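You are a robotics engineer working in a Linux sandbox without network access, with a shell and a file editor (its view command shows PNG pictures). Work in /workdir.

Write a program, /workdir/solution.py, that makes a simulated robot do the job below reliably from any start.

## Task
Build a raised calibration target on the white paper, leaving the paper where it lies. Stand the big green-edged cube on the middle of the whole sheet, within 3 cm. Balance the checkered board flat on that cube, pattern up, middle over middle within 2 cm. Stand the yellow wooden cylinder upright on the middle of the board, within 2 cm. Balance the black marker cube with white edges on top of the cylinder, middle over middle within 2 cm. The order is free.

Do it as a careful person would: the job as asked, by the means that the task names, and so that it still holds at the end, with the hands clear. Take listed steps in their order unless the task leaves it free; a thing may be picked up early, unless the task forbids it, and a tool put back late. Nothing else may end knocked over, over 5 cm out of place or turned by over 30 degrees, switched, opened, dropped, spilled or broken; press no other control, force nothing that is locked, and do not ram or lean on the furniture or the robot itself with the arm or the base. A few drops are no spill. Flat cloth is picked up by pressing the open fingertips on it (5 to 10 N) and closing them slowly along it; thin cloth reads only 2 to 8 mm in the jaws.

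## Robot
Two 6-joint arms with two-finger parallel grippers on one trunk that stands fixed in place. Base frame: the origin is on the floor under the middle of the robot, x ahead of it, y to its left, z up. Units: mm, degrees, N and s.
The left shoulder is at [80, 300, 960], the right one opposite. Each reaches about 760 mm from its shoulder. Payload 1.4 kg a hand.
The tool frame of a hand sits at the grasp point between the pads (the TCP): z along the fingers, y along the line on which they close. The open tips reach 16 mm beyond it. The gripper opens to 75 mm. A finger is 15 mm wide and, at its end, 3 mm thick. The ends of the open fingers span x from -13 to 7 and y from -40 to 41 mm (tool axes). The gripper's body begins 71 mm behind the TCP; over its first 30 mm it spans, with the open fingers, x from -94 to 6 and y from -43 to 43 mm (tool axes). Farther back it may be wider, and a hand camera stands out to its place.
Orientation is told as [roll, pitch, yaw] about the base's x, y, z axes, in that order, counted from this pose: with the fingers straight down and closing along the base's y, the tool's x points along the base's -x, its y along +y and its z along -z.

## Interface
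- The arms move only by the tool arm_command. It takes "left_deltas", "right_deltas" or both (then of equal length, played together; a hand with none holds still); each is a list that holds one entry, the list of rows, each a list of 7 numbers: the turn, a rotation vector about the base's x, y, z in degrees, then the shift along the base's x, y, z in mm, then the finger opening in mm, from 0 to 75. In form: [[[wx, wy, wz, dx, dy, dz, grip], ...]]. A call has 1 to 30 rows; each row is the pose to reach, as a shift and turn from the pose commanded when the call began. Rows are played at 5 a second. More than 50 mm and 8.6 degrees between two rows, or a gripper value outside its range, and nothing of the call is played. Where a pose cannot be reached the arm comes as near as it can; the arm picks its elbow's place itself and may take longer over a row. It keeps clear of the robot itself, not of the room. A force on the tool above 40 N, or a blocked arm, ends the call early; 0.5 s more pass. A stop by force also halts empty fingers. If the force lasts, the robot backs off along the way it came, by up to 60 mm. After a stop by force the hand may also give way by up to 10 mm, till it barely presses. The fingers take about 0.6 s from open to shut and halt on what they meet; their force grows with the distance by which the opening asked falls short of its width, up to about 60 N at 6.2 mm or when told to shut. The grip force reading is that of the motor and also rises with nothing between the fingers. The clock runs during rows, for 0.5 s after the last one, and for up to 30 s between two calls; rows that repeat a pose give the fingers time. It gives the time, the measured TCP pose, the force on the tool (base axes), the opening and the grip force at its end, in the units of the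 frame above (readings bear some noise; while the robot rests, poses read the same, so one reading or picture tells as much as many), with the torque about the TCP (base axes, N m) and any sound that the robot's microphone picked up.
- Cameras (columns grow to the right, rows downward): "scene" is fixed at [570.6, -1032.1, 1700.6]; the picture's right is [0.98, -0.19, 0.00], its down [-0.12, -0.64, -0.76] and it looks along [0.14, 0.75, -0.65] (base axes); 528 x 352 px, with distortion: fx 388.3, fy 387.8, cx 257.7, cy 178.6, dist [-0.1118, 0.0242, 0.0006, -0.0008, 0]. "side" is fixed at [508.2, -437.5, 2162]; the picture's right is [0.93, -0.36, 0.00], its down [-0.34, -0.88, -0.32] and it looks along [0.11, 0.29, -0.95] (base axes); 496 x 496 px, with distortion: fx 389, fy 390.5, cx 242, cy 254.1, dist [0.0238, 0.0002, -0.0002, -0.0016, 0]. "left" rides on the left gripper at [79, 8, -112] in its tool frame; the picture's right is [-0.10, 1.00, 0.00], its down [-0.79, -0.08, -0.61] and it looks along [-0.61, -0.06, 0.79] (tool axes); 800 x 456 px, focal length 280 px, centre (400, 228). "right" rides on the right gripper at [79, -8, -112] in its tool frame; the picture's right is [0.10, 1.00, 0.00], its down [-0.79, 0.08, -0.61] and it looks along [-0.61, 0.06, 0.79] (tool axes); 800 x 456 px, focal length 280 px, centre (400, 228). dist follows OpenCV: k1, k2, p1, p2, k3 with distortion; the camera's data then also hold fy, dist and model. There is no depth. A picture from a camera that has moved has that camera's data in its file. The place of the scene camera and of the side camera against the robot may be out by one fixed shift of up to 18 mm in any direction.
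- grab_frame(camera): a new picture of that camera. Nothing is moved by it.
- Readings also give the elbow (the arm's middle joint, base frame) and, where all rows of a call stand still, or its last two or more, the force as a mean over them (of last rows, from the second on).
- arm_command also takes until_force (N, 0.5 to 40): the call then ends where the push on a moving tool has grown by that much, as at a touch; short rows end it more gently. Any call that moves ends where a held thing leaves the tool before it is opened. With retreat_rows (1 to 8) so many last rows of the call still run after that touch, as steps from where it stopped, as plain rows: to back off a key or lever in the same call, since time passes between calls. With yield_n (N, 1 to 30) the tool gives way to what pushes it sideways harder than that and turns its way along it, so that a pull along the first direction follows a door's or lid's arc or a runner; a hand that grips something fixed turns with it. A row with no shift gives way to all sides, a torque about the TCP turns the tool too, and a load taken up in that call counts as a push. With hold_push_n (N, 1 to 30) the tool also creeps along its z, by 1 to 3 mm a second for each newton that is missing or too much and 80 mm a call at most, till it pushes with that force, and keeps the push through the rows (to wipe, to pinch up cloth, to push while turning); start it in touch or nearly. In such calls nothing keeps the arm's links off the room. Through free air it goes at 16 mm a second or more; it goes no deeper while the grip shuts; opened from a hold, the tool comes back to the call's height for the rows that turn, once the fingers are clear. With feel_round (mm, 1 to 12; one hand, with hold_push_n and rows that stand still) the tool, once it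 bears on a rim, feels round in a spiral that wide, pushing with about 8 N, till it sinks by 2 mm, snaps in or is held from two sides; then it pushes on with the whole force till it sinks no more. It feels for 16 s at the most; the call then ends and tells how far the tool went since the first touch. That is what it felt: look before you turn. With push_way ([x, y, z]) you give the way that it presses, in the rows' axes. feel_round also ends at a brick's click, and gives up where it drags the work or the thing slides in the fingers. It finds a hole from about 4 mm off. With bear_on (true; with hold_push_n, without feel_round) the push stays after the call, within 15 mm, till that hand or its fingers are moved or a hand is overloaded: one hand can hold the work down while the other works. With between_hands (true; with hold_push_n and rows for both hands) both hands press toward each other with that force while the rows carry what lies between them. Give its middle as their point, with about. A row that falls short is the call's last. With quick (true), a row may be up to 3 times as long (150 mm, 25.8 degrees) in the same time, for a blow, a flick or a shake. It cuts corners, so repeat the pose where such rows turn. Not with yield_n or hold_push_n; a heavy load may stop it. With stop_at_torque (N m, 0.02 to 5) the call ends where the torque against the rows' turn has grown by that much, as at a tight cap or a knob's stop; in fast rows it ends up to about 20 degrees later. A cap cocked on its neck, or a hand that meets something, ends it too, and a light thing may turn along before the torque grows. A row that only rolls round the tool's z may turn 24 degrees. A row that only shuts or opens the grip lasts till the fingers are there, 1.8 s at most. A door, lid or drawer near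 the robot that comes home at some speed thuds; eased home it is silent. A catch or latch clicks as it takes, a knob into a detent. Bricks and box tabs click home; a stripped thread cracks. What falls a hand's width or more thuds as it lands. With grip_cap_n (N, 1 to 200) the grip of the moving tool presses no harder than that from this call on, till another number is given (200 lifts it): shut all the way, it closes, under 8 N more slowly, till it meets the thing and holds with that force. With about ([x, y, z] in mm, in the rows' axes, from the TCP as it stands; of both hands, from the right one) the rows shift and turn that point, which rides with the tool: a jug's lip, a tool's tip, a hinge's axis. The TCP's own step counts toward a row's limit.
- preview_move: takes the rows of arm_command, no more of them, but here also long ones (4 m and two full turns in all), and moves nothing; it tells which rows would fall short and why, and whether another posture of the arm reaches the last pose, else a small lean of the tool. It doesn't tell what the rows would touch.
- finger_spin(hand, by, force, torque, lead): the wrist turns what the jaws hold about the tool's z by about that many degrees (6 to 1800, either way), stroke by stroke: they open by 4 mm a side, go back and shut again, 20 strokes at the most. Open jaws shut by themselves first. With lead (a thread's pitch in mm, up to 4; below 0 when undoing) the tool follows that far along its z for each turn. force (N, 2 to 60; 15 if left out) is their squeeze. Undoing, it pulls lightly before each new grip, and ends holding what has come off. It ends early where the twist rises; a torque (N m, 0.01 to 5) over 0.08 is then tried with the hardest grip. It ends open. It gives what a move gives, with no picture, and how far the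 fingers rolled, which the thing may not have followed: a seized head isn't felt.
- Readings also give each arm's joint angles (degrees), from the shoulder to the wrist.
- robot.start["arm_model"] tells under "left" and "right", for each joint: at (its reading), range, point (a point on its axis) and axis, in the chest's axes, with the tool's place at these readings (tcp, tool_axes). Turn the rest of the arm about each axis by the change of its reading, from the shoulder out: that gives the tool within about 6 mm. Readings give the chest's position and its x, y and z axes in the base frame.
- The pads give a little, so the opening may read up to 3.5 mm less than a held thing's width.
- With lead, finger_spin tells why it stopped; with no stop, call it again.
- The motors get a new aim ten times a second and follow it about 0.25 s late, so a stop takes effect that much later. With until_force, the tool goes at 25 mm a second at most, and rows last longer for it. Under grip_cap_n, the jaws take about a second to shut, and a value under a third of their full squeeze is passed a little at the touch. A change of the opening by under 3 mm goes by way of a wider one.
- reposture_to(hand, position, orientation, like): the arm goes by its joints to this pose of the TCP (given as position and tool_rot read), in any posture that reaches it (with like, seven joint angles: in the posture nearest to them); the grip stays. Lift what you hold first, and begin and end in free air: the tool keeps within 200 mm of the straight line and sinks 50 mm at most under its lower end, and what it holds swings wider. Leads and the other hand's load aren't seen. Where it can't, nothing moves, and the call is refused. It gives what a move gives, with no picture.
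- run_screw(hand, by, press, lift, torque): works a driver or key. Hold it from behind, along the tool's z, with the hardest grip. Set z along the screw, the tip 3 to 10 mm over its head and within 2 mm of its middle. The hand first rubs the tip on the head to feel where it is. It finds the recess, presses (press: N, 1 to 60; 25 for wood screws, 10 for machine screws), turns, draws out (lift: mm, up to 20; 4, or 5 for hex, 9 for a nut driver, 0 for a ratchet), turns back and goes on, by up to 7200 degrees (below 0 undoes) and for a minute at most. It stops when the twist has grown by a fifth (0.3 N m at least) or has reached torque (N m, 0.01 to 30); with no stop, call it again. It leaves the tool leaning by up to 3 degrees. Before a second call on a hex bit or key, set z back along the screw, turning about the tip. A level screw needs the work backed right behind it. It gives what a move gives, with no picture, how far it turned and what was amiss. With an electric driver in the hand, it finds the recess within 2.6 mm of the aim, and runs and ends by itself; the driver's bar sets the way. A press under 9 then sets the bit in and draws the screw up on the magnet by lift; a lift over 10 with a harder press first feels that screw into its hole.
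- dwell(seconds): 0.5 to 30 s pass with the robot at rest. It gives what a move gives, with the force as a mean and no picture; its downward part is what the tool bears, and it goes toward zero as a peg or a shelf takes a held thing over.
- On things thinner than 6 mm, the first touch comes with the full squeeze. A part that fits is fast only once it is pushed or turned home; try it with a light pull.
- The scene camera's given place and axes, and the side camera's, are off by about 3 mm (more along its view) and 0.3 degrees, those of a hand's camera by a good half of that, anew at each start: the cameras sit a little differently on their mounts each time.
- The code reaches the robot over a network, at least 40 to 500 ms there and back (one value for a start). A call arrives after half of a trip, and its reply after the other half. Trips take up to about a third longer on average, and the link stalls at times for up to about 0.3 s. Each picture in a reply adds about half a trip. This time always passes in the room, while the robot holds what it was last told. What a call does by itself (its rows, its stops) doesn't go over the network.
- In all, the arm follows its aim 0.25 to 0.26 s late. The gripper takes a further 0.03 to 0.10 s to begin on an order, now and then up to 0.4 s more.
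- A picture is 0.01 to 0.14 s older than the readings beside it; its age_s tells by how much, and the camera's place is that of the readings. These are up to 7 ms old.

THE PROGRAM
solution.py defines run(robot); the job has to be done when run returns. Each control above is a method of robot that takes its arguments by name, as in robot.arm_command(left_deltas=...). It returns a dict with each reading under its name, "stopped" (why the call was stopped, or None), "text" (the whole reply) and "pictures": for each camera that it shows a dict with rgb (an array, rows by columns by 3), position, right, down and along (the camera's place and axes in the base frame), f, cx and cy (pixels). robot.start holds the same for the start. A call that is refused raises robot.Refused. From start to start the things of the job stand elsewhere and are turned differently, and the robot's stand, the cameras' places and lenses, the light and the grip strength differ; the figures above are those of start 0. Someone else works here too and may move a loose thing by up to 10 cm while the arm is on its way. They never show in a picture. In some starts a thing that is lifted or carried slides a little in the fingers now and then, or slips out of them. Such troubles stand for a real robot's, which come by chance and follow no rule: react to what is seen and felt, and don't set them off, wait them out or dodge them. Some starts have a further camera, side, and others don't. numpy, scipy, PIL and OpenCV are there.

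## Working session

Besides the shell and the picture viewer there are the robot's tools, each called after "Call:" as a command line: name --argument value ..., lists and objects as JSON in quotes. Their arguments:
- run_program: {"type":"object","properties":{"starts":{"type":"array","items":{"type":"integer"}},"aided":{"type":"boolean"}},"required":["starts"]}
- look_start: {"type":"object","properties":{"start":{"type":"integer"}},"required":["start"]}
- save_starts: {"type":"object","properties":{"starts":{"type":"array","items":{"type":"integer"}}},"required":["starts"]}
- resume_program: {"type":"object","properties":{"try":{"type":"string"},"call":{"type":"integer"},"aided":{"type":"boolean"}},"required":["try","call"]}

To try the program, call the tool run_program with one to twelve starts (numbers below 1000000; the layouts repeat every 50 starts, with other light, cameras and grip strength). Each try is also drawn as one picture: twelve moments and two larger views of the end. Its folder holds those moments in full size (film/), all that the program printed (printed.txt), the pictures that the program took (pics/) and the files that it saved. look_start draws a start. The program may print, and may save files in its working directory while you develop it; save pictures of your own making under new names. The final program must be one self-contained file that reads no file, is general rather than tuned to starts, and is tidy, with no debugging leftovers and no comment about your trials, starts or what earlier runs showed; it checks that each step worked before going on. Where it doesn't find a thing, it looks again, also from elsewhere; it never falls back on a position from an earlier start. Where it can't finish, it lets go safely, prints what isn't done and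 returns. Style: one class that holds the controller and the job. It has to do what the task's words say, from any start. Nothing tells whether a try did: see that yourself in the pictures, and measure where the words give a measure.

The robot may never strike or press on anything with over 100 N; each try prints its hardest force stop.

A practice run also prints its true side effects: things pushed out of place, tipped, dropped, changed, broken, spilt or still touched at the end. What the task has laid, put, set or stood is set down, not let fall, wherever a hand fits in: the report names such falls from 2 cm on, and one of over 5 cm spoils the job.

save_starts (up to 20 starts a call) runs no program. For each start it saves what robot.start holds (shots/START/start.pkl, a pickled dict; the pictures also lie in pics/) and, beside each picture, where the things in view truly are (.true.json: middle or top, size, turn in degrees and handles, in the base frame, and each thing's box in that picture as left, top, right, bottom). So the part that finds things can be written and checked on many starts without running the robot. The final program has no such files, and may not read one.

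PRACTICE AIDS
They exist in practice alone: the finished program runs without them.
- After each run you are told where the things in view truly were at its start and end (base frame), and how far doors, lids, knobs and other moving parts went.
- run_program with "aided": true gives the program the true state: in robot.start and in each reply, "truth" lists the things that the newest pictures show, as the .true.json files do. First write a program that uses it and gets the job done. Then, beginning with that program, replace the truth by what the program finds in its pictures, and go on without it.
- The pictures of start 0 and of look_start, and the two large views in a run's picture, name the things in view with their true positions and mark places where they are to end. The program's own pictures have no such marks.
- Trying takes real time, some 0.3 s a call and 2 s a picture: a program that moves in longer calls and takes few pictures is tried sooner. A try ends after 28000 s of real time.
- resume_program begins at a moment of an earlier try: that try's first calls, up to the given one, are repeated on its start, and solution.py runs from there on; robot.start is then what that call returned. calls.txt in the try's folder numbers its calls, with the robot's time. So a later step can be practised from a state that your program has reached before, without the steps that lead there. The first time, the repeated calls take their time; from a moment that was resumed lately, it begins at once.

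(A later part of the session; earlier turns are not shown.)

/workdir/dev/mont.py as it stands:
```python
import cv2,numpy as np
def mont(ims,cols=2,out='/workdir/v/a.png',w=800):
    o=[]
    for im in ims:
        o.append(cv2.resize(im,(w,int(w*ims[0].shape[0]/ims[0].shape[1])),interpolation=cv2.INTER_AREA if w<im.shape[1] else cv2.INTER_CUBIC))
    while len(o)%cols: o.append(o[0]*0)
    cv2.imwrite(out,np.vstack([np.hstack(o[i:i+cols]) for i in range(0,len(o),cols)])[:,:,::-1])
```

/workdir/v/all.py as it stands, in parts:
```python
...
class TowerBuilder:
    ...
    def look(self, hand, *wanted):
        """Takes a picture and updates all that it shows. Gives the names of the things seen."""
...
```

```bash
cd /workdir/runs; for d in 030_*; do echo == $d; grep -E "Setback|TROUBLE|RESTATE|PLAN|grip\[" $d/log.txt | sed -e 's/offsets.*grip/grip/' -e 's/look\([0-9]*\) \(.\).*grip\[/look\1 \2 grip[/' | cut -c1-130 | grep -v "grip\[ *-\?0\. *-\?0\. *-\?0\. "; done
```

```text
== 030_start205
[24 55s] PLAN green direct left ease 0.59 pitch 63 heading 19 grip [-18.    0.   23.8]
[37 86s] look12 l grip[ 1.2 -0.2 -0.6  0.1  0.1 -0.3]
[39 89s] look13 l grip[ 0.1 -0.   0.   0.1  0.1 -0.1]
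[44 100s] PLAN board pull right ease 1.04 pitch 9 heading 0 grip 
[62 137s] PLAN board direct left ease 0.72 pitch 69 heading -75 grip [-59. -39.   0.]
[77 176s] look24 r grip[-3.2 -0.3  9.8 -0.3 -2.6  0.4]
[81 182s] look26 r grip[-0.3  0.1  0.6 -0.1 -0.1 -0.2]
[89 203s] PLAN cylinder direct right ease 0.34 pitch 71 heading -15 grip [-8.6  0.  32.8]
[104 241s] look32 r grip[ 1.   0.1  0.4 -0.1  0.1  0.2]
[106 244s] look33 r grip[ 0.1 -0.   0.1 -0.   0.1  0. ]
[111 255s] PLAN marker direct right ease 1.05 pitch 59 heading 1 grip [0. 0. 3.]
[122 278s] look38 r grip[ 0.6 -0.4 -0.2  0.1 -0.  -0.1]
== 030_start207
[24 61s] PLAN green direct left ease 0.59 pitch 63 heading -29 grip [-18.    0.   23.8]
[36 91s] look12 l grip[ 2.   0.  -0.4 -0.1 -0.1  0.1]
[38 94s] look13 l grip[-0.   0.1 -0.1 -0.  -0.   0. ]
[43 106s] PLAN board pull right ease 1.04 pitch 36 heading 0 grip 
[48 122s] Setback the right hand is held up
[52 134s] PLAN board pull right ease 1.04 pitch 36 heading 0 grip 
[78 189s] PLAN board pull right ease 1.04 pitch 22 heading 0 grip 
[94 218s] PLAN board direct left ease 0.97 pitch 82 heading -90 grip [-59. -39.   0.]
[109 258s] look32 r grip[-1.1  1.  -1.4 -0.5 -0.   0. ]
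[114 266s] look34 r grip[ 1.4 -1.5  3.  -0.3 -0.1  0.1]
[122 291s] PLAN cylinder relay right ease 0.30 pitch 67 heading 23 grip [-8.3  0.  33.4]
[136 324s] look40 r grip[-1.8 -0.5  0.5 -0.7 -0.   1.8]
[138 328s] look41 r grip[ 0.1 -0.1 -0.1 -0.2 -0.1  0.5]
[143 339s] PLAN cylinder direct left ease 0.85 pitch 64 heading -7 grip [-7.2  0.  15.5]
[157 378s] look46 l grip[ 0.1 -0.  -0.4 -0.1  0.1  0.3]
[164 392s] PLAN marker relay left ease 1.06 pitch 40 heading -40 grip [ 0.  0. 10.]
[176 417s] look52 l grip[ 1.4  0.2 -1.1  0.1  0.2 -0.2]
[183 432s] PLAN marker direct left ease 1.06 pitch 75 heading 0 grip [0. 0. 3.]
[194 455s] look58 l grip[ 1.1  0.3  0.2  0.  -0.3  0. ]
== 030_start210
[24 56s] PLAN green direct left ease 0.59 pitch 63 heading -35 grip [-18.    0.   23.8]
[31 76s] PLAN green direct left ease 0.59 pitch 63 heading -35 grip [-18.    0.   23.8]
[34 81s] PLAN green direct right ease 0.59 pitch 63 heading 54 grip [-18.    0.   23.8]
[51 128s] look16 r grip[ 1.4 -0.1 -0.5 -0.2 -0.   0.3]
[53 131s] look17 r grip[-0.  -0.   0.1 -0.1 -0.   0.1]
[58 142s] PLAN board pull right ease 1.04 pitch 21 heading 0 grip 
[81 186s] PLAN board direct left ease 0.83 pitch 68 heading -90 grip [-59. -39.   0.]
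[87 202s] Setback the left hand is held up
[92 219s] PLAN board direct right ease 0.69 pitch 68 heading 29 grip [ 39.3 -39.    0. ]
[95 226s] RESTATE right dt 0.8 moved [ 0.1  0.4 -0.1  0.1  0.1 -0. ] dev [-0.1 -0.4  0.1 -0.1 -0.1  0. ] None
[95 226s] TROUBLE fell short 22 []
[95 226s] Setback the right hand fell short
[98 234s] PLAN board direct right ease 0.70 pitch 68 heading -30 grip [-39.3 -39.    0. ]
[111 264s] look32 l grip[-23.3   0.1  -3.5   0.5   0.9  -0.3]
[125 295s] look36 l grip[-2.9 -2.9 -2.5 -0.   0.2  0.1] edge 315.2
[132 307s] look38 l grip[-0.7  0.1 -0.4 -0.1  0.   0.1] edge 315.5
[138 320s] PLAN cylinder direct right ease 0.34 pitch 72 heading -23 grip [-8.6  0.  32.8]
[152 356s] look43 r grip[-0.5 -0.5 -0.4 -0.3  0.2  0.9]
[154 359s] look44 r grip[ 0.6 -0.1 -0.6 -0.1  0.1  0.3]
[159 370s] PLAN marker direct right ease 1.05 pitch 60 heading -16 grip [0. 0. 3.]
[170 392s] look49 r grip[-1.8 -0.7 -0.2  0.1  0.  -0.2]
== 030_start219
[24 65s] PLAN green relay left ease 0.59 pitch 75 heading -15 grip [-19.4   0.   19.8]
[36 94s] look12 l grip[ 1.9 -0.4 -1.5  0.   0.   0. ]
[43 108s] PLAN green direct right ease 0.59 pitch 64 heading 36 grip [-18.    0.   23.8]
[56 143s] look18 r grip[ 2.1 -1.1 -0.5 -0.1  0.   0.2]
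[60 151s] look19 r grip[ 0.1  0.1 -0.  -0.   0.   0.1]
[65 163s] PLAN green direct right ease 0.59 pitch 63 heading -8 grip [-18.    0.   23.8]
[77 186s] look24 r grip[ 0.1 -1.8  0.1 -0.  -0.  -0.1]
[84 201s] PLAN board pull right ease 1.04 pitch 39 heading 0 grip 
[99 231s] PLAN board direct right ease 0.93 pitch 75 heading 44 grip [ 59. -39.   0.]
[112 264s] look36 l grip[-1.9 -1.6  1.6  0.4 -1.4  0.2]
[116 271s] look38 l grip[-0.8 -0.4  0.  -0.  -0.3 -0. ]
[123 286s] PLAN cylinder direct right ease 0.34 pitch 72 heading 31 grip [-8.6  0.  32.8]
[136 322s] look44 r grip[-1.3 -0.3  1.8 -0.3  0.2  0.9]
[143 338s] PLAN marker direct right ease 1.07 pitch 87 heading 19 grip [0. 0. 3.]
[154 361s] look50 r grip[ 4.3 -1.   0.4 -0.1 -2.1  0.2]
[156 364s] look51 r grip[-0.2  0.  -0.1 -0.1 -0.5  0. ]
== 030_start257
[24 58s] PLAN green direct left ease 0.59 pitch 63 heading -29 grip [-18.    0.   23.8]
[36 89s] look12 l grip[ 2.1  0.8 -0.6  0.1 -0.  -0.2]
[38 92s] look13 l grip[-0.   0.1 -0.1  0.  -0.  -0. ]
[43 103s] PLAN board pull right ease 1.04 pitch 36 heading 0 grip 
[65 149s] PLAN board pull right ease 1.04 pitch 21 heading 0 grip 
[80 175s] PLAN board direct right ease 0.84 pitch 69 heading 0 grip [-39.3 -39.    0. ]
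[93 205s] look30 l grip[ 2.6 -0.4  2.2  0.3  2.8  0.2]
[97 211s] look32 l grip[ 0.1  0.2  0.4 -0.2  0.1 -0.1]
[102 219s] look34 l grip[ 0.4 -0.2 -0.7  0.2 -0.1  0. ]
[109 234s] PLAN cylinder relay right ease 0.30 pitch 68 heading 23 grip [-8.3  0.  33.4]
[123 268s] look40 r grip[-0.2 -0.2  1.8 -0.1 -0.   0.3]
[125 271s] look41 r grip[ 0.  -0.   0.1 -0.   0.   0.1]
[130 283s] PLAN cylinder direct left ease 0.76 pitch 68 heading 0 grip [-6.5  0.  24.6]
[145 322s] look46 l grip[-3.2 -0.5 -1.8  0.2  0.2 -0.4]
[147 325s] look47 l grip[ 0.4  0.  -0.3  0.1  0.2 -0.2]
[152 337s] PLAN marker relay left ease 1.06 pitch 31 heading -40 grip [ 0.  0. 10.]
[164 361s] look52 l grip[ 1.2  0.  -0.3  0.2  0.2 -0.1]
[166 364s] look53 l grip[-0.  -0.  -0.2  0.  -0.2  0. ]
[171 375s] PLAN marker direct left ease 1.06 pitch 79 heading 0 grip [0. 0. 3.]
[183 400s] look58 l grip[ 0.3  0.   0.4  0.   0.2 -0.1]
[186 406s] look59 l grip[ 0.1  0.  -0.1  0.   0.2 -0. ]
== 030_start269
[24 57s] PLAN green relay left ease 0.59 pitch 75 heading -14 grip [-19.4   0.   19.8]
[36 85s] look12 l grip[ 0.4  1.  -0.4  0.1 -0.  -0. ]
[38 88s] look13 l grip[ 0.1 -0.3 -0.   0.  -0.   0. ]
[43 98s] PLAN green direct right ease 0.59 pitch 63 heading 35 grip [-18.    0.   23.8]
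[55 131s] look18 r grip[ 1.4 -0.3 -0.1 -0.1 -0.   0.2]
[57 134s] look19 r grip[ 0.   0.1  0.  -0.  -0.   0.1]
[62 146s] PLAN board pull right ease 1.04 pitch 39 heading 0 grip 
[77 174s] PLAN board direct left ease 0.79 pitch 69 heading -45 grip [-39.3 -39.    0. ]
[93 213s] look30 r grip[10.4 -5.4 20.3  0.2 -1.3  1.3] edge 475.1
[100 229s] look32 r grip[-8.7  1.9 -6.8  0.2 -0.4 -1. ]
[104 235s] look34 r grip[-5.2  3.1 -3.5  0.  -0.3 -0.2]
[110 244s] look36 r grip[ 1.3 -1.1  0.8 -0.1  0.  -0.2]
[117 260s] PLAN cylinder direct right ease 0.34 pitch 72 heading 31 grip [-8.6  0.  32.8]
[133 299s] look42 r grip[ 0.6  0.3  0.4  0.   0.3 -0.1]
[140 314s] PLAN marker direct right ease 1.07 pitch 88 heading 20 grip [0. 0. 3.]
[151 335s] look48 r grip[-0.5  0.3 -0.2  0.1 -0.3  0.1]
[153 338s] look49 r grip[-0.  -0.  -0.1  0.  -0.1  0. ]
```

```bash
cd /workdir/runs; echo 210; sed -n '/^\[5[0-9] /,/^\[139 /p' 030_start210/log.txt | awk -F'[][ ]' '$2>=81 || $2==58' | cut -c1-230; echo; echo 219; awk -F'[][ ]' '$2>=54 && $2<=66' 030_start219/log.txt | cut -c1-230;  echo 207; awk -F'[][ ]' '$2>=43 && $2<=53' 030_start207/log.txt | cut -c1-230
```

```text
210
[58 142s] look18 r  pap[-18.5  -4.9   0.4] gre[-12.5  -2.9   0.4] mar[-14.7  -1.5   0.1]
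[58 142s] PLAN board pull right ease 1.04 pitch 21 heading 0 offsets [21.2  inf  inf  inf] grip 
[81 186s] look24 r  pap[-16.7  -6.    0.9] boa[-17.6 -31.5   0. ] mar[-14.4  -2.1  -0. ] edge 314.0
[81 186s] PLAN board direct left ease 0.83 pitch 68 heading -90 offsets [22.5  inf  inf  inf] grip [-59. -39.   0.]
[82 190s]    travel r miss [-0.5  0.5 -1.7  0.3 -0.  -0. ] F [ 2. -1.  1.] w 75.0 at [ 295. -507. 1035.] el 105
[83 191s]    fingers l 52.0 52.0 0.0
[85 199s]    travel l miss [-1.1  0.6 -1.5  0.2  0.1  0.2] F [-1.  0.  3.] w 52.0 at [ 295. -192.  947.] el 121
[86 199s] look25 l  boa[-17.3 -32.    0.1] edge 314.5
[87 202s]    glide l miss [-0.2 -5.5 22.4 -3.8 -2.1 -0.9] F [-1.  1.  4.] w 51.5 at [ 296. -192.  887.] el 123
[87 202s] Setback the left hand is held up
[88 205s]    glide l miss [-1.5  1.8 -6.2  1.3  0.9  0.2] F [ 1. -3. -2.] w 51.7 at [ 296. -169.  948.] el 128
[90 214s]    travel l miss [ 0.7 -1.1 -1.  -0.   0.1 -0.4] F [2. 2. 2.] w 51.7 at [ 304.  494. 1023.] el 105
[91 219s]    travel r miss [-1.1 -1.1 -3.6  0.2  0.3 -0. ] F [-7. -4. -3.] w 75.0 at [514. -54. 998.] el 46
[92 219s] look26 r  pap[-16.4  -5.9   0.9] gre[-14.6  -4.1   0.1] cyl[-15.4  -6.   -0.2] edge 318.5
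[92 219s] PLAN board direct right ease 0.69 pitch 68 heading 29 offsets [22.1  inf  inf  inf] grip [ 39.3 -39.    0. ]
[93 221s]    fingers r 52.0 52.0 0.0
[95 226s] RESTATE right dt 0.8 moved [ 0.1  0.4 -0.1  0.1  0.1 -0. ] dev [-0.1 -0.4  0.1 -0.1 -0.1  0. ] None
[95 226s] TROUBLE fell short 22 []
[95 226s] Setback the right hand fell short
[96 230s]    travel r miss [-0.3  0.3 -0.1 -0.   0.   0. ] F [-0. -0. -3.] w 52.0 at [ 294. -508. 1035.] el 105
[97 234s]    travel r miss [-0.4 -1.8 -1.5 -0.   0.2 -0.1] F [-5. -3. -3.] w 52.0 at [506. -40. 998.] el 48
[98 234s] look27 r  pap[-16.1  -5.8   0.9] gre[-14.6  -4.3   0.1] cyl[-15.5  -6.4  -0.2]
[98 234s] PLAN board direct right ease 0.70 pitch 68 heading -30 offsets [21.9  inf  inf  inf] grip [-39.3 -39.    0. ]
[99 236s]    fingers r 52.0 52.0 0.1
[100 240s]    travel r miss [-0.6  0.2 -1.5  0.9  0.  -0.2] F [0. 0. 2.] w 52.0 at [ 255. -235.  947.] el 140
[101 240s] look28 r  pap[-15.8  -5.6   0.9] boa[-19.6 -29.1   0.4] blu[-16.3  -6.1  -0.2]
[102 244s]    glide r miss [-0.5  0.1 -0.  -0.4  0.1  0. ] F [-1. -0.  1.] w 52.0 at [ 256. -237.  887.] el 147
[103 244s] look29 r  boa[-19.4 -29.2   0.4] blu[-16.2  -6.1  -0.2]
[104 248s]    glide r miss [-0.4 -0.6  0.9 -0.3 -0.1 -0.1] F [-1.  0.  1.] w 52.0 at [ 297. -260.  869.] el 157
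[105 248s] look30 r  boa[-19.3 -29.4   0.4] blu[-16.   -6.3  -0.3]
[106 251s]    fingers r 0 18.8 53.0
[107 254s]    glide r miss [-2.  -3.4 -2.6 -1.5  2.1  0.4] F [ 1.  1. -4.] w 18.0 at [ 300. -261.  935.] el 153
[108 259s]    travel r miss [-2.3  0.1 -6.6 -1.4  0.9  0.1] F [-2. -3.  0.] w 18.0 at [513.  -7. 960.] el 109
[109 259s] look31 r  pap[-15.7  -5.6   0.9] gre[-14.3  -4.1   0.2] grip[0. 0. 0. 0. 0. 0.]
[110 264s]    travel l miss [ 0.6  0.3 -1.   0.2  0.1 -0. ] F [-2. -1. -5.] w 51.7 at [ 368.  182. 1178.] el 58
[111 264s] look32 l  pap[-15.7  -5.5   0.8] boa[-12.6  -7.8  -3. ]t2/2 grip[-23.3   0.1  -3.5   0.5   0.9  -0.3]
[112 269s]    glide r miss [ 2.9  4.8 12.4  1.8 -2.1  0.1] F [1. 1. 0.] w 18.0 at [518. -31. 940.] el 105
[113 271s]    glide r miss [ 4.   3.4 11.6  2.  -2.1  0.1] F [-4. -2.  1.] w 18.0 at [518. -31. 940.] el 105
[114 273s]    glide r miss [ 2.9  5.6 12.4  2.1 -2.2  0.3] F [1. 1. 1.] w 18.0 at [518. -31. 940.] el 105
[115 275s]    glide r miss [ 3.5  3.6 12.4  2.3 -2.4 -0. ] F [ 1. -0. -0.] w 18.0 at [518. -31. 940.] el 106
[116 275s] look33 r  pap[-15.5  -5.5   0.8] gre[-13.3  -4.2   0.1] mar[-14.1  -2.8  -0.2] grip[0. 0. 0. 0. 0. 0.]
[117 279s]    travel l miss [-1.  -0.6 -1.2  0.2  0.2  0.2] F [-1. -1.  0.] w 51.7 at [ 504.  215. 1049.] el 62
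[118 279s] look34 l  pap[-15.1  -5.3   0.7] gre[-13.3  -4.3   0.2] mar[-14.2  -2.8  -0.2] grip[0. 0. 0. 0. 0. 0.] edge 315.5
[119 286s]    glide r miss [ 3.8  2.8 11.6  2.2 -2.4 -0.2] F [-3. -2. -0.] w 18.0 at [518. -31. 940.] el 106
[120 288s]    glide r miss [ 2.6  4.5 11.8  1.9 -2.4  0. ] F [-2. -3. -1.] w 18.0 at [518. -31. 940.] el 106
[121 290s]    glide r miss [ 3.7  2.8 11.6  2.1 -2.4 -0.1] F [ 1. -0. -1.] w 18.0 at [518. -31. 940.] el 106
[122 292s]    glide r miss [ 3.6  3.3 11.7  2.2 -2.4 -0. ] F [ 3.  5. -2.] w 18.0 at [518. -31. 940.] el 106
[123 292s] look35 r  pap[-15.   -5.3   0.7] gre[-13.3  -4.3   0.1] mar[-14.2  -2.8  -0.2] grip[0. 0. 0. 0. 0. 0.]
[124 295s]    travel l miss [-1.8 -1.3 -2.  -0.3  0.6 -0.3] F [3. 1. 4.] w 51.7 at [ 413.  254. 1122.] el 70
[125 295s] look36 l  pap[-14.9  -5.2   0.7] boa[-13.8  -4.4   0. ]t18/19 gre[-13.3  -4.4   0.2] mar[-14.2  -2.8  -0.2] grip[-2.9 -2.9 -2.5 -0.   0.2  0.1] edge 315.2
[126 298s]    glide r miss [ 2.7  4.1 13.9  2.  -2.3 -0.2] F [-4. -3.  0.] w 18.0 at [521. -34. 937.] el 106
[127 300s]    glide r miss [ 5.   2.6 13.4  2.3 -2.3 -0.1] F [1. 3. 1.] w 18.0 at [521. -34. 937.] el 106
[128 302s]    glide r miss [ 3.7  3.8 13.4  2.3 -2.4 -0.1] F [-2. -2.  1.] w 18.0 at [521. -34. 937.] el 106
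[129 304s]    glide r miss [ 3.7  3.6 13.6  2.2 -2.6 -0.3] F [0. 1. 2.] w 18.0 at [521. -34. 937.] el 106
[130 304s] look37 r  pap[-14.8  -4.2   0.7] gre[-14.3  -3.4   0.2] mar[-14.2  -2.8  -0.2] grip[0. 0. 0. 0. 0. 0.]
[131 307s]    travel l miss [ 0.1 -1.  -1.2 -0.1  0.3 -0.1] F [-4. -1. -4.] w 51.7 at [ 414.  254. 1125.] el 68
[132 307s] look38 l  pap[-14.8  -4.2   0.7] boa[-15.5  -3.5   0.4]t18/18 gre[-14.3  -3.4   0.2] mar[-14.2  -2.8  -0.2] grip[-0.7  0.1 -0.4 -0.1  0.   0.1] edge 315.5
[133 311s]    glide r miss [ 4.6  2.6 22.6  2.9 -3.4 -0.3] F [-0.  0.  3.] w 18.0 at [522. -34. 926.] el 107
[134 313s]    unload r miss [ 1.2  1.  -1.9  0.  -0.5  0. ] F [-1. -1.  3.] w 18.0 at [526. -32. 948.] el 107
[135 315s]    unload r miss [ 4.9  5.3 18.2  2.8 -3.7 -0. ] F [ 1. -1.  4.] w 18.0 at [522. -34. 927.] el 107
[136 317s]    fingers r 52.0 52.1 0.1
[137 320s]    glide r miss [ 0.8 -0.4 -0.9 -0.5  0.1  0.2] F [ 4.  3. -1.] w 51.9 at [463. -40. 940.] el 117
[138 320s] look39 r  pap[-16.1  -6.3   0.7] boa[-16.4  -4.1   0.3]t0/1 gre[-16.5  -3.5   1. ]t0/1 mar[-16.6  -1.5   0. ]
[138 320s] PLAN cylinder direct right ease 0.34 pitch 72 heading -23 offsets [22.2  8.   inf  inf] grip [-8.6  0.  32.8]
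[139 330s]    travel l miss [ 0.6  0.4 -0.9 -0.3 -0.1 -0.1] F [1. 2. 1.] w 51.7 at [ 304.  493. 1024.] el 104

219
[54 139s]    glide r miss [ 1.  -0.1 -0.3  0.1 -0.1 -0. ] F [-0.  1. -3.] w 59.4 at [555. 174. 945.] el 46
[55 143s]    travel r miss [ 0.2 -0.3  2.  -0.2 -0.1 -0.1] F [1. 1. 1.] w 59.4 at [695. -81. 945.] el 40
[56 143s] look18 r  pap[-1.2  1.4  0.4] gre[-0.5  1.7  1.1]t0/2 cyl[ 0.3  1.3 -0.1] blu[ 1.4  1.  -0. ] grip[ 2.1 -1.1 -0.5 -0.1  0.   0.2]
[57 147s]    glide r miss [-1.9  1.1 -8.  -0.1  0.3  0. ] F [-0. -0.  0.] w 59.4 at [697. -80. 927.] el 44
[58 149s]    glide r miss [-0.1 -0.6 -5.4 -0.1  0.4 -0. ] F [-4. -2. -2.] w 59.4 at [697. -80. 927.] el 43
[59 151s]    glide r miss [-0.9  1.5 -2.5 -0.3  0.4  0.3] F [ 3.  0. -3.] w 59.4 at [697. -80. 927.] el 42
[60 151s] look19 r  pap[-1.2  1.4  0.3] gre[-0.7  2.2  1. ]t0/3 cyl[ 0.4  1.3 -0.1] blu[1.  1.2 0. ] grip[ 0.1  0.1 -0.  -0.   0.   0.1]
[61 155s]    glide r miss [-0.2  0.3  5.4  0.1 -0.4 -0. ] F [ 8.  3. -1.] w 59.4 at [697. -80. 915.] el 45
[62 157s]    unload r miss [-1.9 -0.7 -3.  -0.4  0.5  0.1] F [ 1.  0. -2.] w 59.4 at [697. -80. 921.] el 46
[63 160s]    fingers r 75.0 75.2 0.1
[64 163s]    glide r miss [-0.2 -0.1 -2.4 -0.1  0.1 -0.1] F [6. 3. 0.] w 75.2 at [643. -72. 946.] el 67
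[65 163s] look20 r  pap[3.9 4.7 0.4] gre[2.4 2.4 0.6] cyl[ 4.6 -0.1 -0.1] blu[ 6.  -0.9 -0.1]
[65 163s] PLAN green direct right ease 0.59 pitch 63 heading -8 offsets [28.5  inf  inf  inf] grip [-18.    0.   23.8]
[66 166s]    fingers r 75.0 75.2 0.0
207
[43 106s] look14 l  pap[-9.8 -1.8  0.4] gre[-9.8 -1.6  0.5] mar[-9.4 -1.4  0. ] cyl[-9.4 -2.3 -0. ]
[43 106s] PLAN board pull right ease 1.04 pitch 36 heading 0 offsets [6.2 inf inf inf] grip 
[44 112s]    travel l miss [ 0.9 -0.1 -1.  -0.1  0.2 -0. ] F [3. 2. 2.] w 74.5 at [ 301.  505. 1032.] el 104
[45 113s]    fingers r 75.0 74.9 0.1
[46 118s]    travel r miss [ 0.4 -0.9 -0.5 -0.  -1.  -0.2] F [-9. -1. -3.] w 74.9 at [ 645. -251.  960.] el 42
[47 118s] look15 r  pap[-9.7 -1.7  0.4] boa[-10.8  -2.2   0.1] gre[-9.6 -1.6  0.4] cyl[-9.4 -2.  -0. ] blu[-9.4 -2.4 -0.1]
[48 122s]    glide r miss [ -2.8  -0.2 -17.3  -0.1   1.6   0.4] F [-6. -1. -0.] w 74.9 at [ 645. -251.  900.] el 56
[48 122s] Setback the right hand is held up
[49 125s]    glide r miss [ 0.5  0.3 -1.5 -0.   0.4 -0. ] F [ 2.  0. -1.] w 74.9 at [ 625. -252.  937.] el 53
[50 130s]    travel r miss [-0.3 -1.3 -0.7  0.1  0.2  0.2] F [ 2. -2.  2.] w 74.9 at [ 300. -501. 1027.] el 104
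[51 134s]    travel l miss [ 1.7 -0.6  1.2 -0.2 -0.1  0.4] F [-3.  1. -1.] w 74.5 at [625. 136. 977.] el 60
[52 134s] look16 l  pap[-9.7 -1.8  0.5] gre[-9.5 -1.6  0.4] cyl[-9.4 -2.2 -0. ] blu[-9.4 -2.5 -0.1]
[52 134s] PLAN board pull right ease 1.04 pitch 36 heading 0 offsets [5.9 inf inf inf] grip 
[53 140s]    travel l miss [ 1.5  2.8  0.3 -0.  -0.  -0.3] F [3. 1. 2.] w 74.5 at [ 301.  505. 1032.] el 104
```

```bash
cd /workdir/runs; awk -F'[][ ]' '$2>=46 && $2<=81' 030_start210/log.txt | cut -c1-200; cd ../dev; python - <<'E'
import pickle,cv2,numpy as np
from mont import mont
for r,ks in (('030_start210',range(15,26)),('030_start219',(18,19,20))):
  for k in ks:
    d=pickle.load(open(f'/workdir/runs/{r}/look{k:02d}.pkl','rb')); print(r,k,{n:(t['centre'],t.get('yaw')) for n,t in d['truth'].items() if n in('green','board','paper')})
ims=[cv2.imread(f'/workdir/runs/030_start210/look{k:02d}.jpg') for k in (22,23,24,25)]
cv2.imwrite('/workdir/v/m.png',np.vstack([np.hstack(ims[:2]),np.hstack(ims[2:])]))
E
```

```text
[46 118s]    glide r miss [-1.   0.7  0.1 -0.  -0.3  0.1] F [-0. -1. -1.] w 75.1 at [403. 291. 914.] el 55
[47 118s] look15 r  gre[-15.6   6.1   0. ]
[48 120s]    fingers r 0 59.7 52.7
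[49 123s]    glide r miss [ 1.5 -1.2  0.1  0.2  0.1 -0.2] F [-1.  0. -4.] w 59.7 at [404. 291. 943.] el 50
[50 128s]    travel r miss [ 2.5 -0.6  0.2 -0.  -0.4 -0.1] F [2. 0. 2.] w 59.7 at [563. -41. 943.] el 67
[51 128s] look16 r  pap[-13.5   5.7   0.3] gre[-12.9   5.2   0.4] mar[-14.1   5.1   0.1] grip[ 1.4 -0.1 -0.5 -0.2 -0.   0.3]
[52 131s]    glide r miss [-1.6 -0.7 -3.4 -0.   0.3 -0.1] F [ 1.  0. -0.] w 59.7 at [563. -41. 924.] el 71
[53 131s] look17 r  pap[-13.9   6.1   0.3] gre[-13.7   6.1  -0.1] mar[-14.1   5.1   0.1] grip[-0.  -0.   0.1 -0.1 -0.   0.1]
[54 134s]    glide r miss [ 0.3  0.5  0.7  0.4 -0.1  0.4] F [-3. -1.  1.] w 59.7 at [563. -40. 912.] el 71
[55 137s]    unload r miss [ 0.3  0.1 -0.3  0.6 -0.1  0.1] F [2. 0. 2.] w 59.7 at [563. -40. 913.] el 72
[56 139s]    fingers r 75.0 75.0 0.0
[57 142s]    glide r miss [-0.2 -0.2 -1.6  0.   0.2  0.1] F [-1.  2. -2.] w 75.0 at [553. -94. 935.] el 73
[58 142s] look18 r  pap[-18.5  -4.9   0.4] gre[-12.5  -2.9   0.4] mar[-14.7  -1.5   0.1]
[58 142s] PLAN board pull right ease 1.04 pitch 21 heading 0 offsets [21.2  inf  inf  inf] grip 
[59 144s]    fingers r 75.0 75.0 0.1
[60 148s]    travel r miss [-1.1 -0.9 -6.3 -0.1  0.6 -0.1] F [-3.  0. -1.] w 75.0 at [ 555. -295.  960.] el 46
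[61 148s] look19 r  pap[-16.7  -4.8   0.6] boa[-15.8  -2.3   0.1] gre[-13.4  -3.1   0.3] blu[-15.1  -5.   -0.2]
[62 152s]    glide r miss [-1.  -0.4 -1.3  0.  -0.1  0. ] F [ 3.  0. -0.] w 75.0 at [ 556. -296.  900.] el 63
[63 152s] look20 r  pap[-16.3  -5.1   0.7] gre[-13.4  -3.3   0.3] blu[-14.7  -5.   -0.2]
[64 155s]    glide r miss [-1.6  1.5 -1.3  0.2  0.4  0.1] F [-0. -1.  1.] w 75.0 at [ 556. -296.  882.] el 65
[65 157s]    glide r miss [ 3.6 -1.5  1.9  0.  -0.8 -0. ] F [ 4. -0.  1.] w 75.0 at [ 556. -296.  882.] el 65
[66 159s]    glide r miss [-0.9  0.3 -1.1 -0.1  0.2  0. ] F [ 3. -1.  0.] w 75.0 at [ 556. -296.  882.] el 65
[67 159s] look21 r  pap[-16.2  -5.2   0.7] blu[-14.5  -5.   -0.2]
[68 164s]    glide r miss [ 5.  -0.4  2.3  0.2 -1.2 -0.2] F [ 5. -0.  0.] w 75.0 at [ 429. -294.  882.] el 108
[69 166s]    glide r miss [ 4.5 -0.3  1.9 -0.  -1.  -0.2] F [ 2. -2.  1.] w 75.0 at [ 429. -294.  882.] el 108
[70 168s]    glide r miss [ 4.6  0.3  1.9  0.1 -1.1  0.1] F [ 3. -1.  2.] w 75.0 at [ 429. -294.  882.] el 108
[71 170s]    glide r miss [ 4.5  0.1  1.6 -0.  -1.1 -0.1] F [ 2. -1.  3.] w 74.9 at [ 429. -294.  882.] el 108
[72 170s] look22 r  pap[-16.4  -5.7   0.8] boa[-17.  -32.1   0. ] gre[-13.9  -3.1   0.1]
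[73 172s]    glide r miss [ 9.   0.9  3.4  0.1 -2.6  0.2] F [ 0. -1.  1.] w 75.0 at [ 389. -294.  882.] el 118
[74 174s]    glide r miss [ 6.3 -1.2  3.9  0.  -1.4 -0.3] F [-2.  0.  1.] w 75.0 at [ 389. -294.  882.] el 118
[75 176s]    glide r miss [ 6.1  0.5  3.7  0.  -1.3  0.1] F [ 1. -0.  3.] w 75.0 at [ 389. -294.  882.] el 118
[76 178s]    glide r miss [ 6.5 -0.4  2.5  0.  -1.5 -0.1] F [ 1. -0.  3.] w 75.0 at [ 389. -294.  882.] el 118
[77 178s] look23 r  pap[-16.9  -5.8   0.9] boa[-17.3 -31.8   0. ] gre[-14.5  -3.3   0.1] mar[-14.3  -2.1  -0. ]
[78 181s]    glide r miss [-4.5 -1.  -2.9 -0.   1.5 -0.1] F [-3.  1. -0.] w 75.0 at [ 401. -294.  887.] el 116
[79 183s]    glide r miss [-1.1  0.9 -0.6 -0.   0.2  0.4] F [ 0. -0. -3.] w 75.0 at [ 401. -294.  937.] el 108
[80 186s]    travel r miss [-0.7  0.9  0.2  0.3  0.1 -0.2] F [ 1. -1. -2.] w 75.0 at [ 319. -290.  984.] el 100
[81 186s] look24 r  pap[-16.7  -6.    0.9] boa[-17.6 -31.5   0. ] mar[-14.4  -2.1  -0. ] edge 314.0
[81 186s] PLAN board direct left ease 0.83 pitch 68 heading -90 offsets [22.5  inf  inf  inf] grip [-59. -39.   0.]
030_start210 15 {'green': ([429.0, 300.0, 890.0], 55.0), 'board': ([499.0, -292.0, 869.0], -90.0), 'paper': ([580.0, -30.0, 860.0], None)}
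030_start210 16 {'green': ([582.0, -29.0, 919.0], 80.0), 'board': ([499.0, -292.0, 869.0], -90.0), 'paper': ([580.0, -30.0, 860.0], None)}
030_start210 17 {'green': ([578.0, -30.0, 897.0], 80.0), 'board': ([499.0, -292.0, 869.0], -90.0), 'paper': ([580.0, -30.0, 860.0], None)}
030_start210 18 {'green': ([579.0, -12.0, 890.0], 88.0), 'board': ([499.0, -293.0, 869.0], -90.0), 'paper': ([588.0, -31.0, 860.0], None)}
030_start210 19 {'green': ([579.0, -12.0, 890.0], 88.0), 'board': ([499.0, -293.0, 869.0], -90.0), 'paper': ([588.0, -31.0, 860.0], None)}
030_start210 20 {'green': ([579.0, -12.0, 890.0], 88.0), 'board': ([418.0, -265.0, 869.0], -91.0), 'paper': ([588.0, -31.0, 860.0], None)}
030_start210 21 {'green': ([579.0, -12.0, 890.0], 88.0), 'board': ([418.0, -265.0, 869.0], -91.0), 'paper': ([588.0, -31.0, 860.0], None)}
030_start210 22 {'green': ([579.0, -12.0, 890.0], 88.0), 'board': ([390.0, -266.0, 869.0], -90.0), 'paper': ([588.0, -31.0, 860.0], None)}
030_start210 23 {'green': ([579.0, -12.0, 890.0], 88.0), 'board': ([352.0, -266.0, 869.0], -90.0), 'paper': ([588.0, -31.0, 860.0], None)}
030_start210 24 {'green': ([579.0, -12.0, 890.0], 88.0), 'board': ([352.0, -266.0, 869.0], -90.0), 'paper': ([588.0, -31.0, 860.0], None)}
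030_start210 25 {'green': ([579.0, -12.0, 890.0], 88.0), 'board': ([352.0, -266.0, 869.0], -90.0), 'paper': ([588.0, -31.0, 860.0], None)}
030_start219 18 {'green': ([712.0, -87.0, 919.0], -98.0), 'board': ([556.0, -188.0, 869.0], -90.0), 'paper': ([730.0, -80.0, 860.0], None)}
030_start219 19 {'green': ([713.0, -87.0, 896.0], -98.0), 'board': ([556.0, -188.0, 869.0], -90.0), 'paper': ([730.0, -80.0, 860.0], None)}
030_start219 20 {'green': ([702.0, -83.0, 890.0], -99.0), 'board': ([556.0, -188.0, 869.0], -90.0), 'paper': ([729.0, -85.0, 860.0], None)}
```

View /workdir/v/m.png

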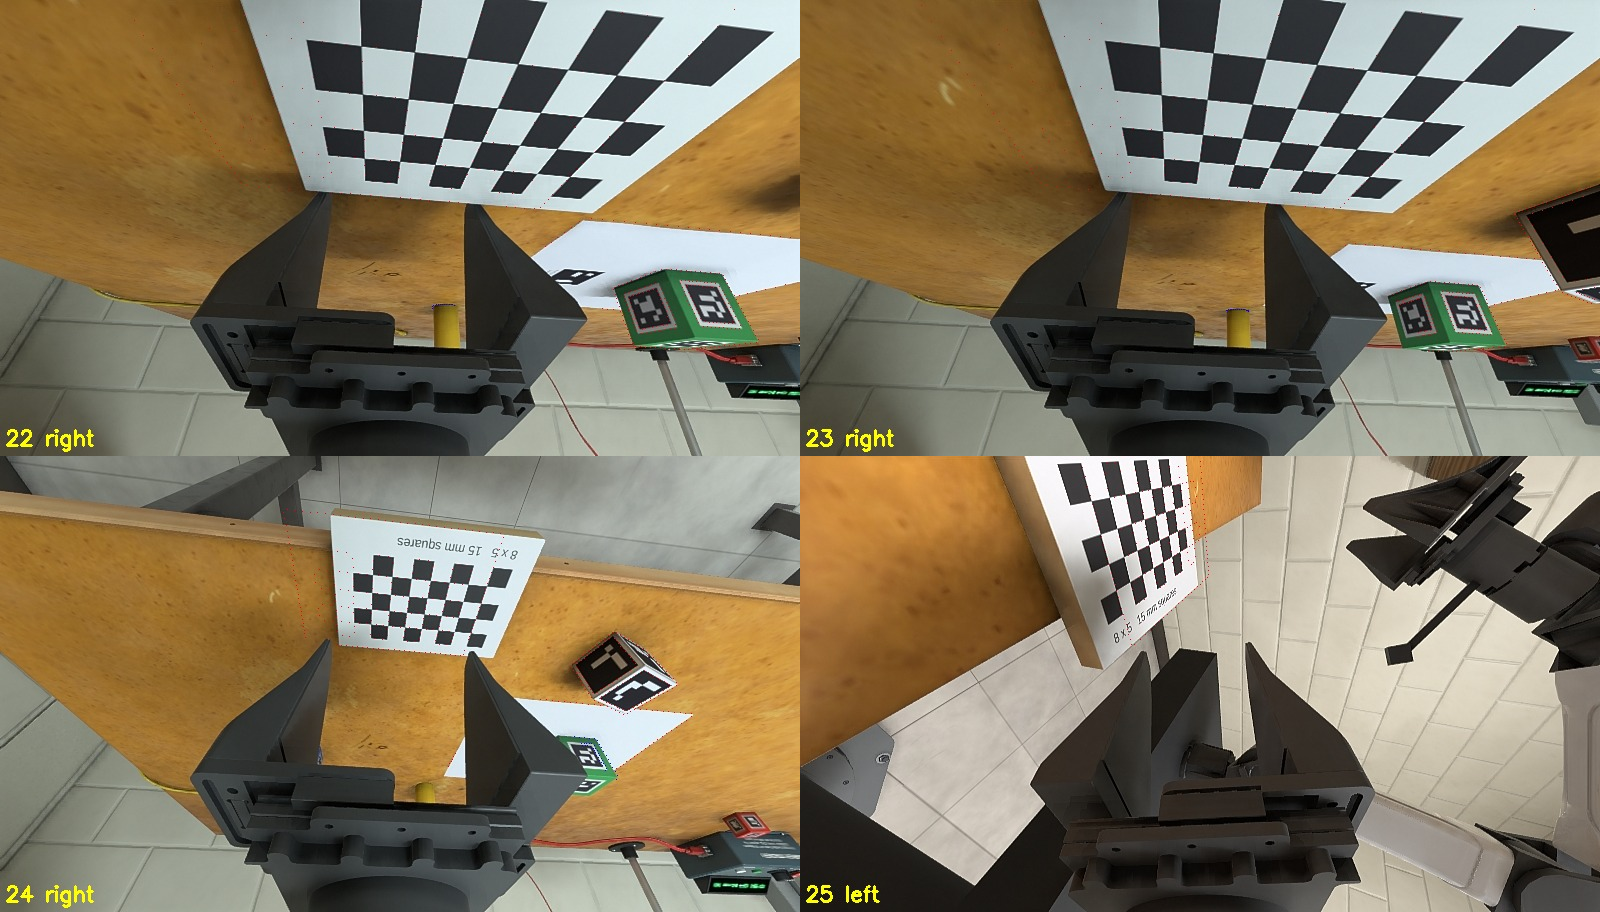

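```bash
cd /workdir/dev; python - <<'E'
import pickle,cv2,numpy as np,glob,re,os
ims=[cv2.imread(f'/workdir/runs/030_start{s}/look{k:02d}.jpg') for s,k in ((210,17),(210,18),(219,19),(219,20))]
cv2.imwrite('/workdir/v/m.png',np.vstack([np.hstack(ims[:2]),np.hstack(ims[2:])]))
# true shift of each thing between the last look while held and the first after release
for r in sorted(glob.glob('/workdir/runs/0[123][0-9]_*')):
    if os.path.basename(r)[:3] not in('019','020','026','027','030'): continue
    fs=sorted(glob.glob(r+'/look*.pkl'),key=lambda f:int(re.findall(r'look(\d+)',f)[0])); prev=None
    for f in fs:
        d=pickle.load(open(f,'rb')); held={n:(h,g) for h,(n,g) in d['state']['held'].items()}
        if prev:
            for n,(h,g) in prev[0].items():
                if n not in held and n in d['truth'] and n in prev[1]:
                    a,b=np.array(prev[1][n]['centre']),np.array(d['truth'][n]['centre'])
                    pp=np.array(d['truth']['paper']['centre'])-prev[1]['paper']['centre'] if 'paper' in d['truth'] and 'paper' in prev[1] else np.zeros(3)
                    if n=='green' and a[2]<905 and (np.hypot(*(b-a)[:2])>5 or np.hypot(*pp[:2])>2): print(os.path.basename(r),os.path.basename(f),n,h,'shift',b-a,'paper',pp,'seat',g[:3,3].round(),'pitch',round(np.degrees(np.arccos(abs(g[2,2])))))
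        prev=held,d['truth']
E
```

```text
019_start11 look13.pkl green left shift [  6.   0. -12.] paper [ 3. -1.  0.] seat [2. 0. 7.] pitch 43
019_start12 look13.pkl green left shift [  7.  -2. -10.] paper [ 2. -1.  0.] seat [2. 1. 3.] pitch 52
019_start14 look13.pkl green left shift [  6.  -4. -10.] paper [ 2. -2.  0.] seat [ 2. -1.  3.] pitch 48
019_start50 look13.pkl green left shift [-10.  10. -10.] paper [1. 0. 0.] seat [ 2. -0.  2.] pitch 52
019_start51 look13.pkl green left shift [  6.  -4. -10.] paper [ 3. -2.  0.] seat [2. 1. 4.] pitch 52
019_start52 look14.pkl green left shift [  6.  -3. -10.] paper [ 3. -1.  0.] seat [ 2. -1.  2.] pitch 52
019_start9 look13.pkl green left shift [  6.  -3. -12.] paper [ 2. -1.  0.] seat [3. 1. 3.] pitch 52
020_start24 look14.pkl green left shift [ 4. -4. -8.] paper [ 2. -1.  0.] seat [ 1. -0.  2.] pitch 52
020_start27 look14.pkl green left shift [ 18. -24. -10.] paper [ 1. -1.  0.] seat [ 3. -0.  4.] pitch 44
020_start28 look14.pkl green left shift [ 3. -4. -8.] paper [ 2. -1.  0.] seat [2. 1. 6.] pitch 48
020_start53 look14.pkl green left shift [  3.  -2. -10.] paper [ 3. -1.  0.] seat [ 1. -2.  3.] pitch 48
020_start55 look14.pkl green left shift [  2.  -2. -12.] paper [ 2. -1.  0.] seat [1. 0. 2.] pitch 44
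020_start6 look14.pkl green left shift [  7.  -3. -12.] paper [ 5. -3.  0.] seat [ 1. -1.  0.] pitch 52
026_start122 look14.pkl green left shift [  4.  -1. -11.] paper [ 2. -1.  0.] seat [ 0. -1.  2.] pitch 44
026_start151 look14.pkl green left shift [ 6. -3. -8.] paper [ 0. -3.  0.] seat [ 0. -0.  2.] pitch 52
026_start162 look14.pkl green left shift [ 5. -5. -9.] paper [5. 1. 0.] seat [ 1. -1.  3.] pitch 52
026_start170 look14.pkl green left shift [  4.  -5. -10.] paper [ 2. -1.  0.] seat [ 1. -1.  6.] pitch 41
027_start123 look14.pkl green left shift [ 3. -2. -9.] paper [-2. -1.  0.] seat [ 1. -1.  1.] pitch 52
027_start127 look14.pkl green left shift [  5.  -4. -13.] paper [ 3. -1.  0.] seat [ 3. -0.  6.] pitch 40
027_start128 look14.pkl green left shift [ 3. -2. -7.] paper [ 2. -1.  0.] seat [1. 2. 5.] pitch 52
030_start205 look14.pkl green left shift [ 5. -3. -8.] paper [ 1. -5.  0.] seat [-17.   0.  24.] pitch 64
030_start210 look18.pkl green right shift [ 1. 18. -7.] paper [ 8. -1.  0.] seat [-17.   0.  23.] pitch 64
030_start219 look20.pkl green right shift [-11.   4.  -6.] paper [-1. -5.  0.] seat [-16.   1.  26.] pitch 64
030_start257 look14.pkl green left shift [ 5.  1. -8.] paper [0. 0. 0.] seat [-17.  -1.  24.] pitch 64
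```

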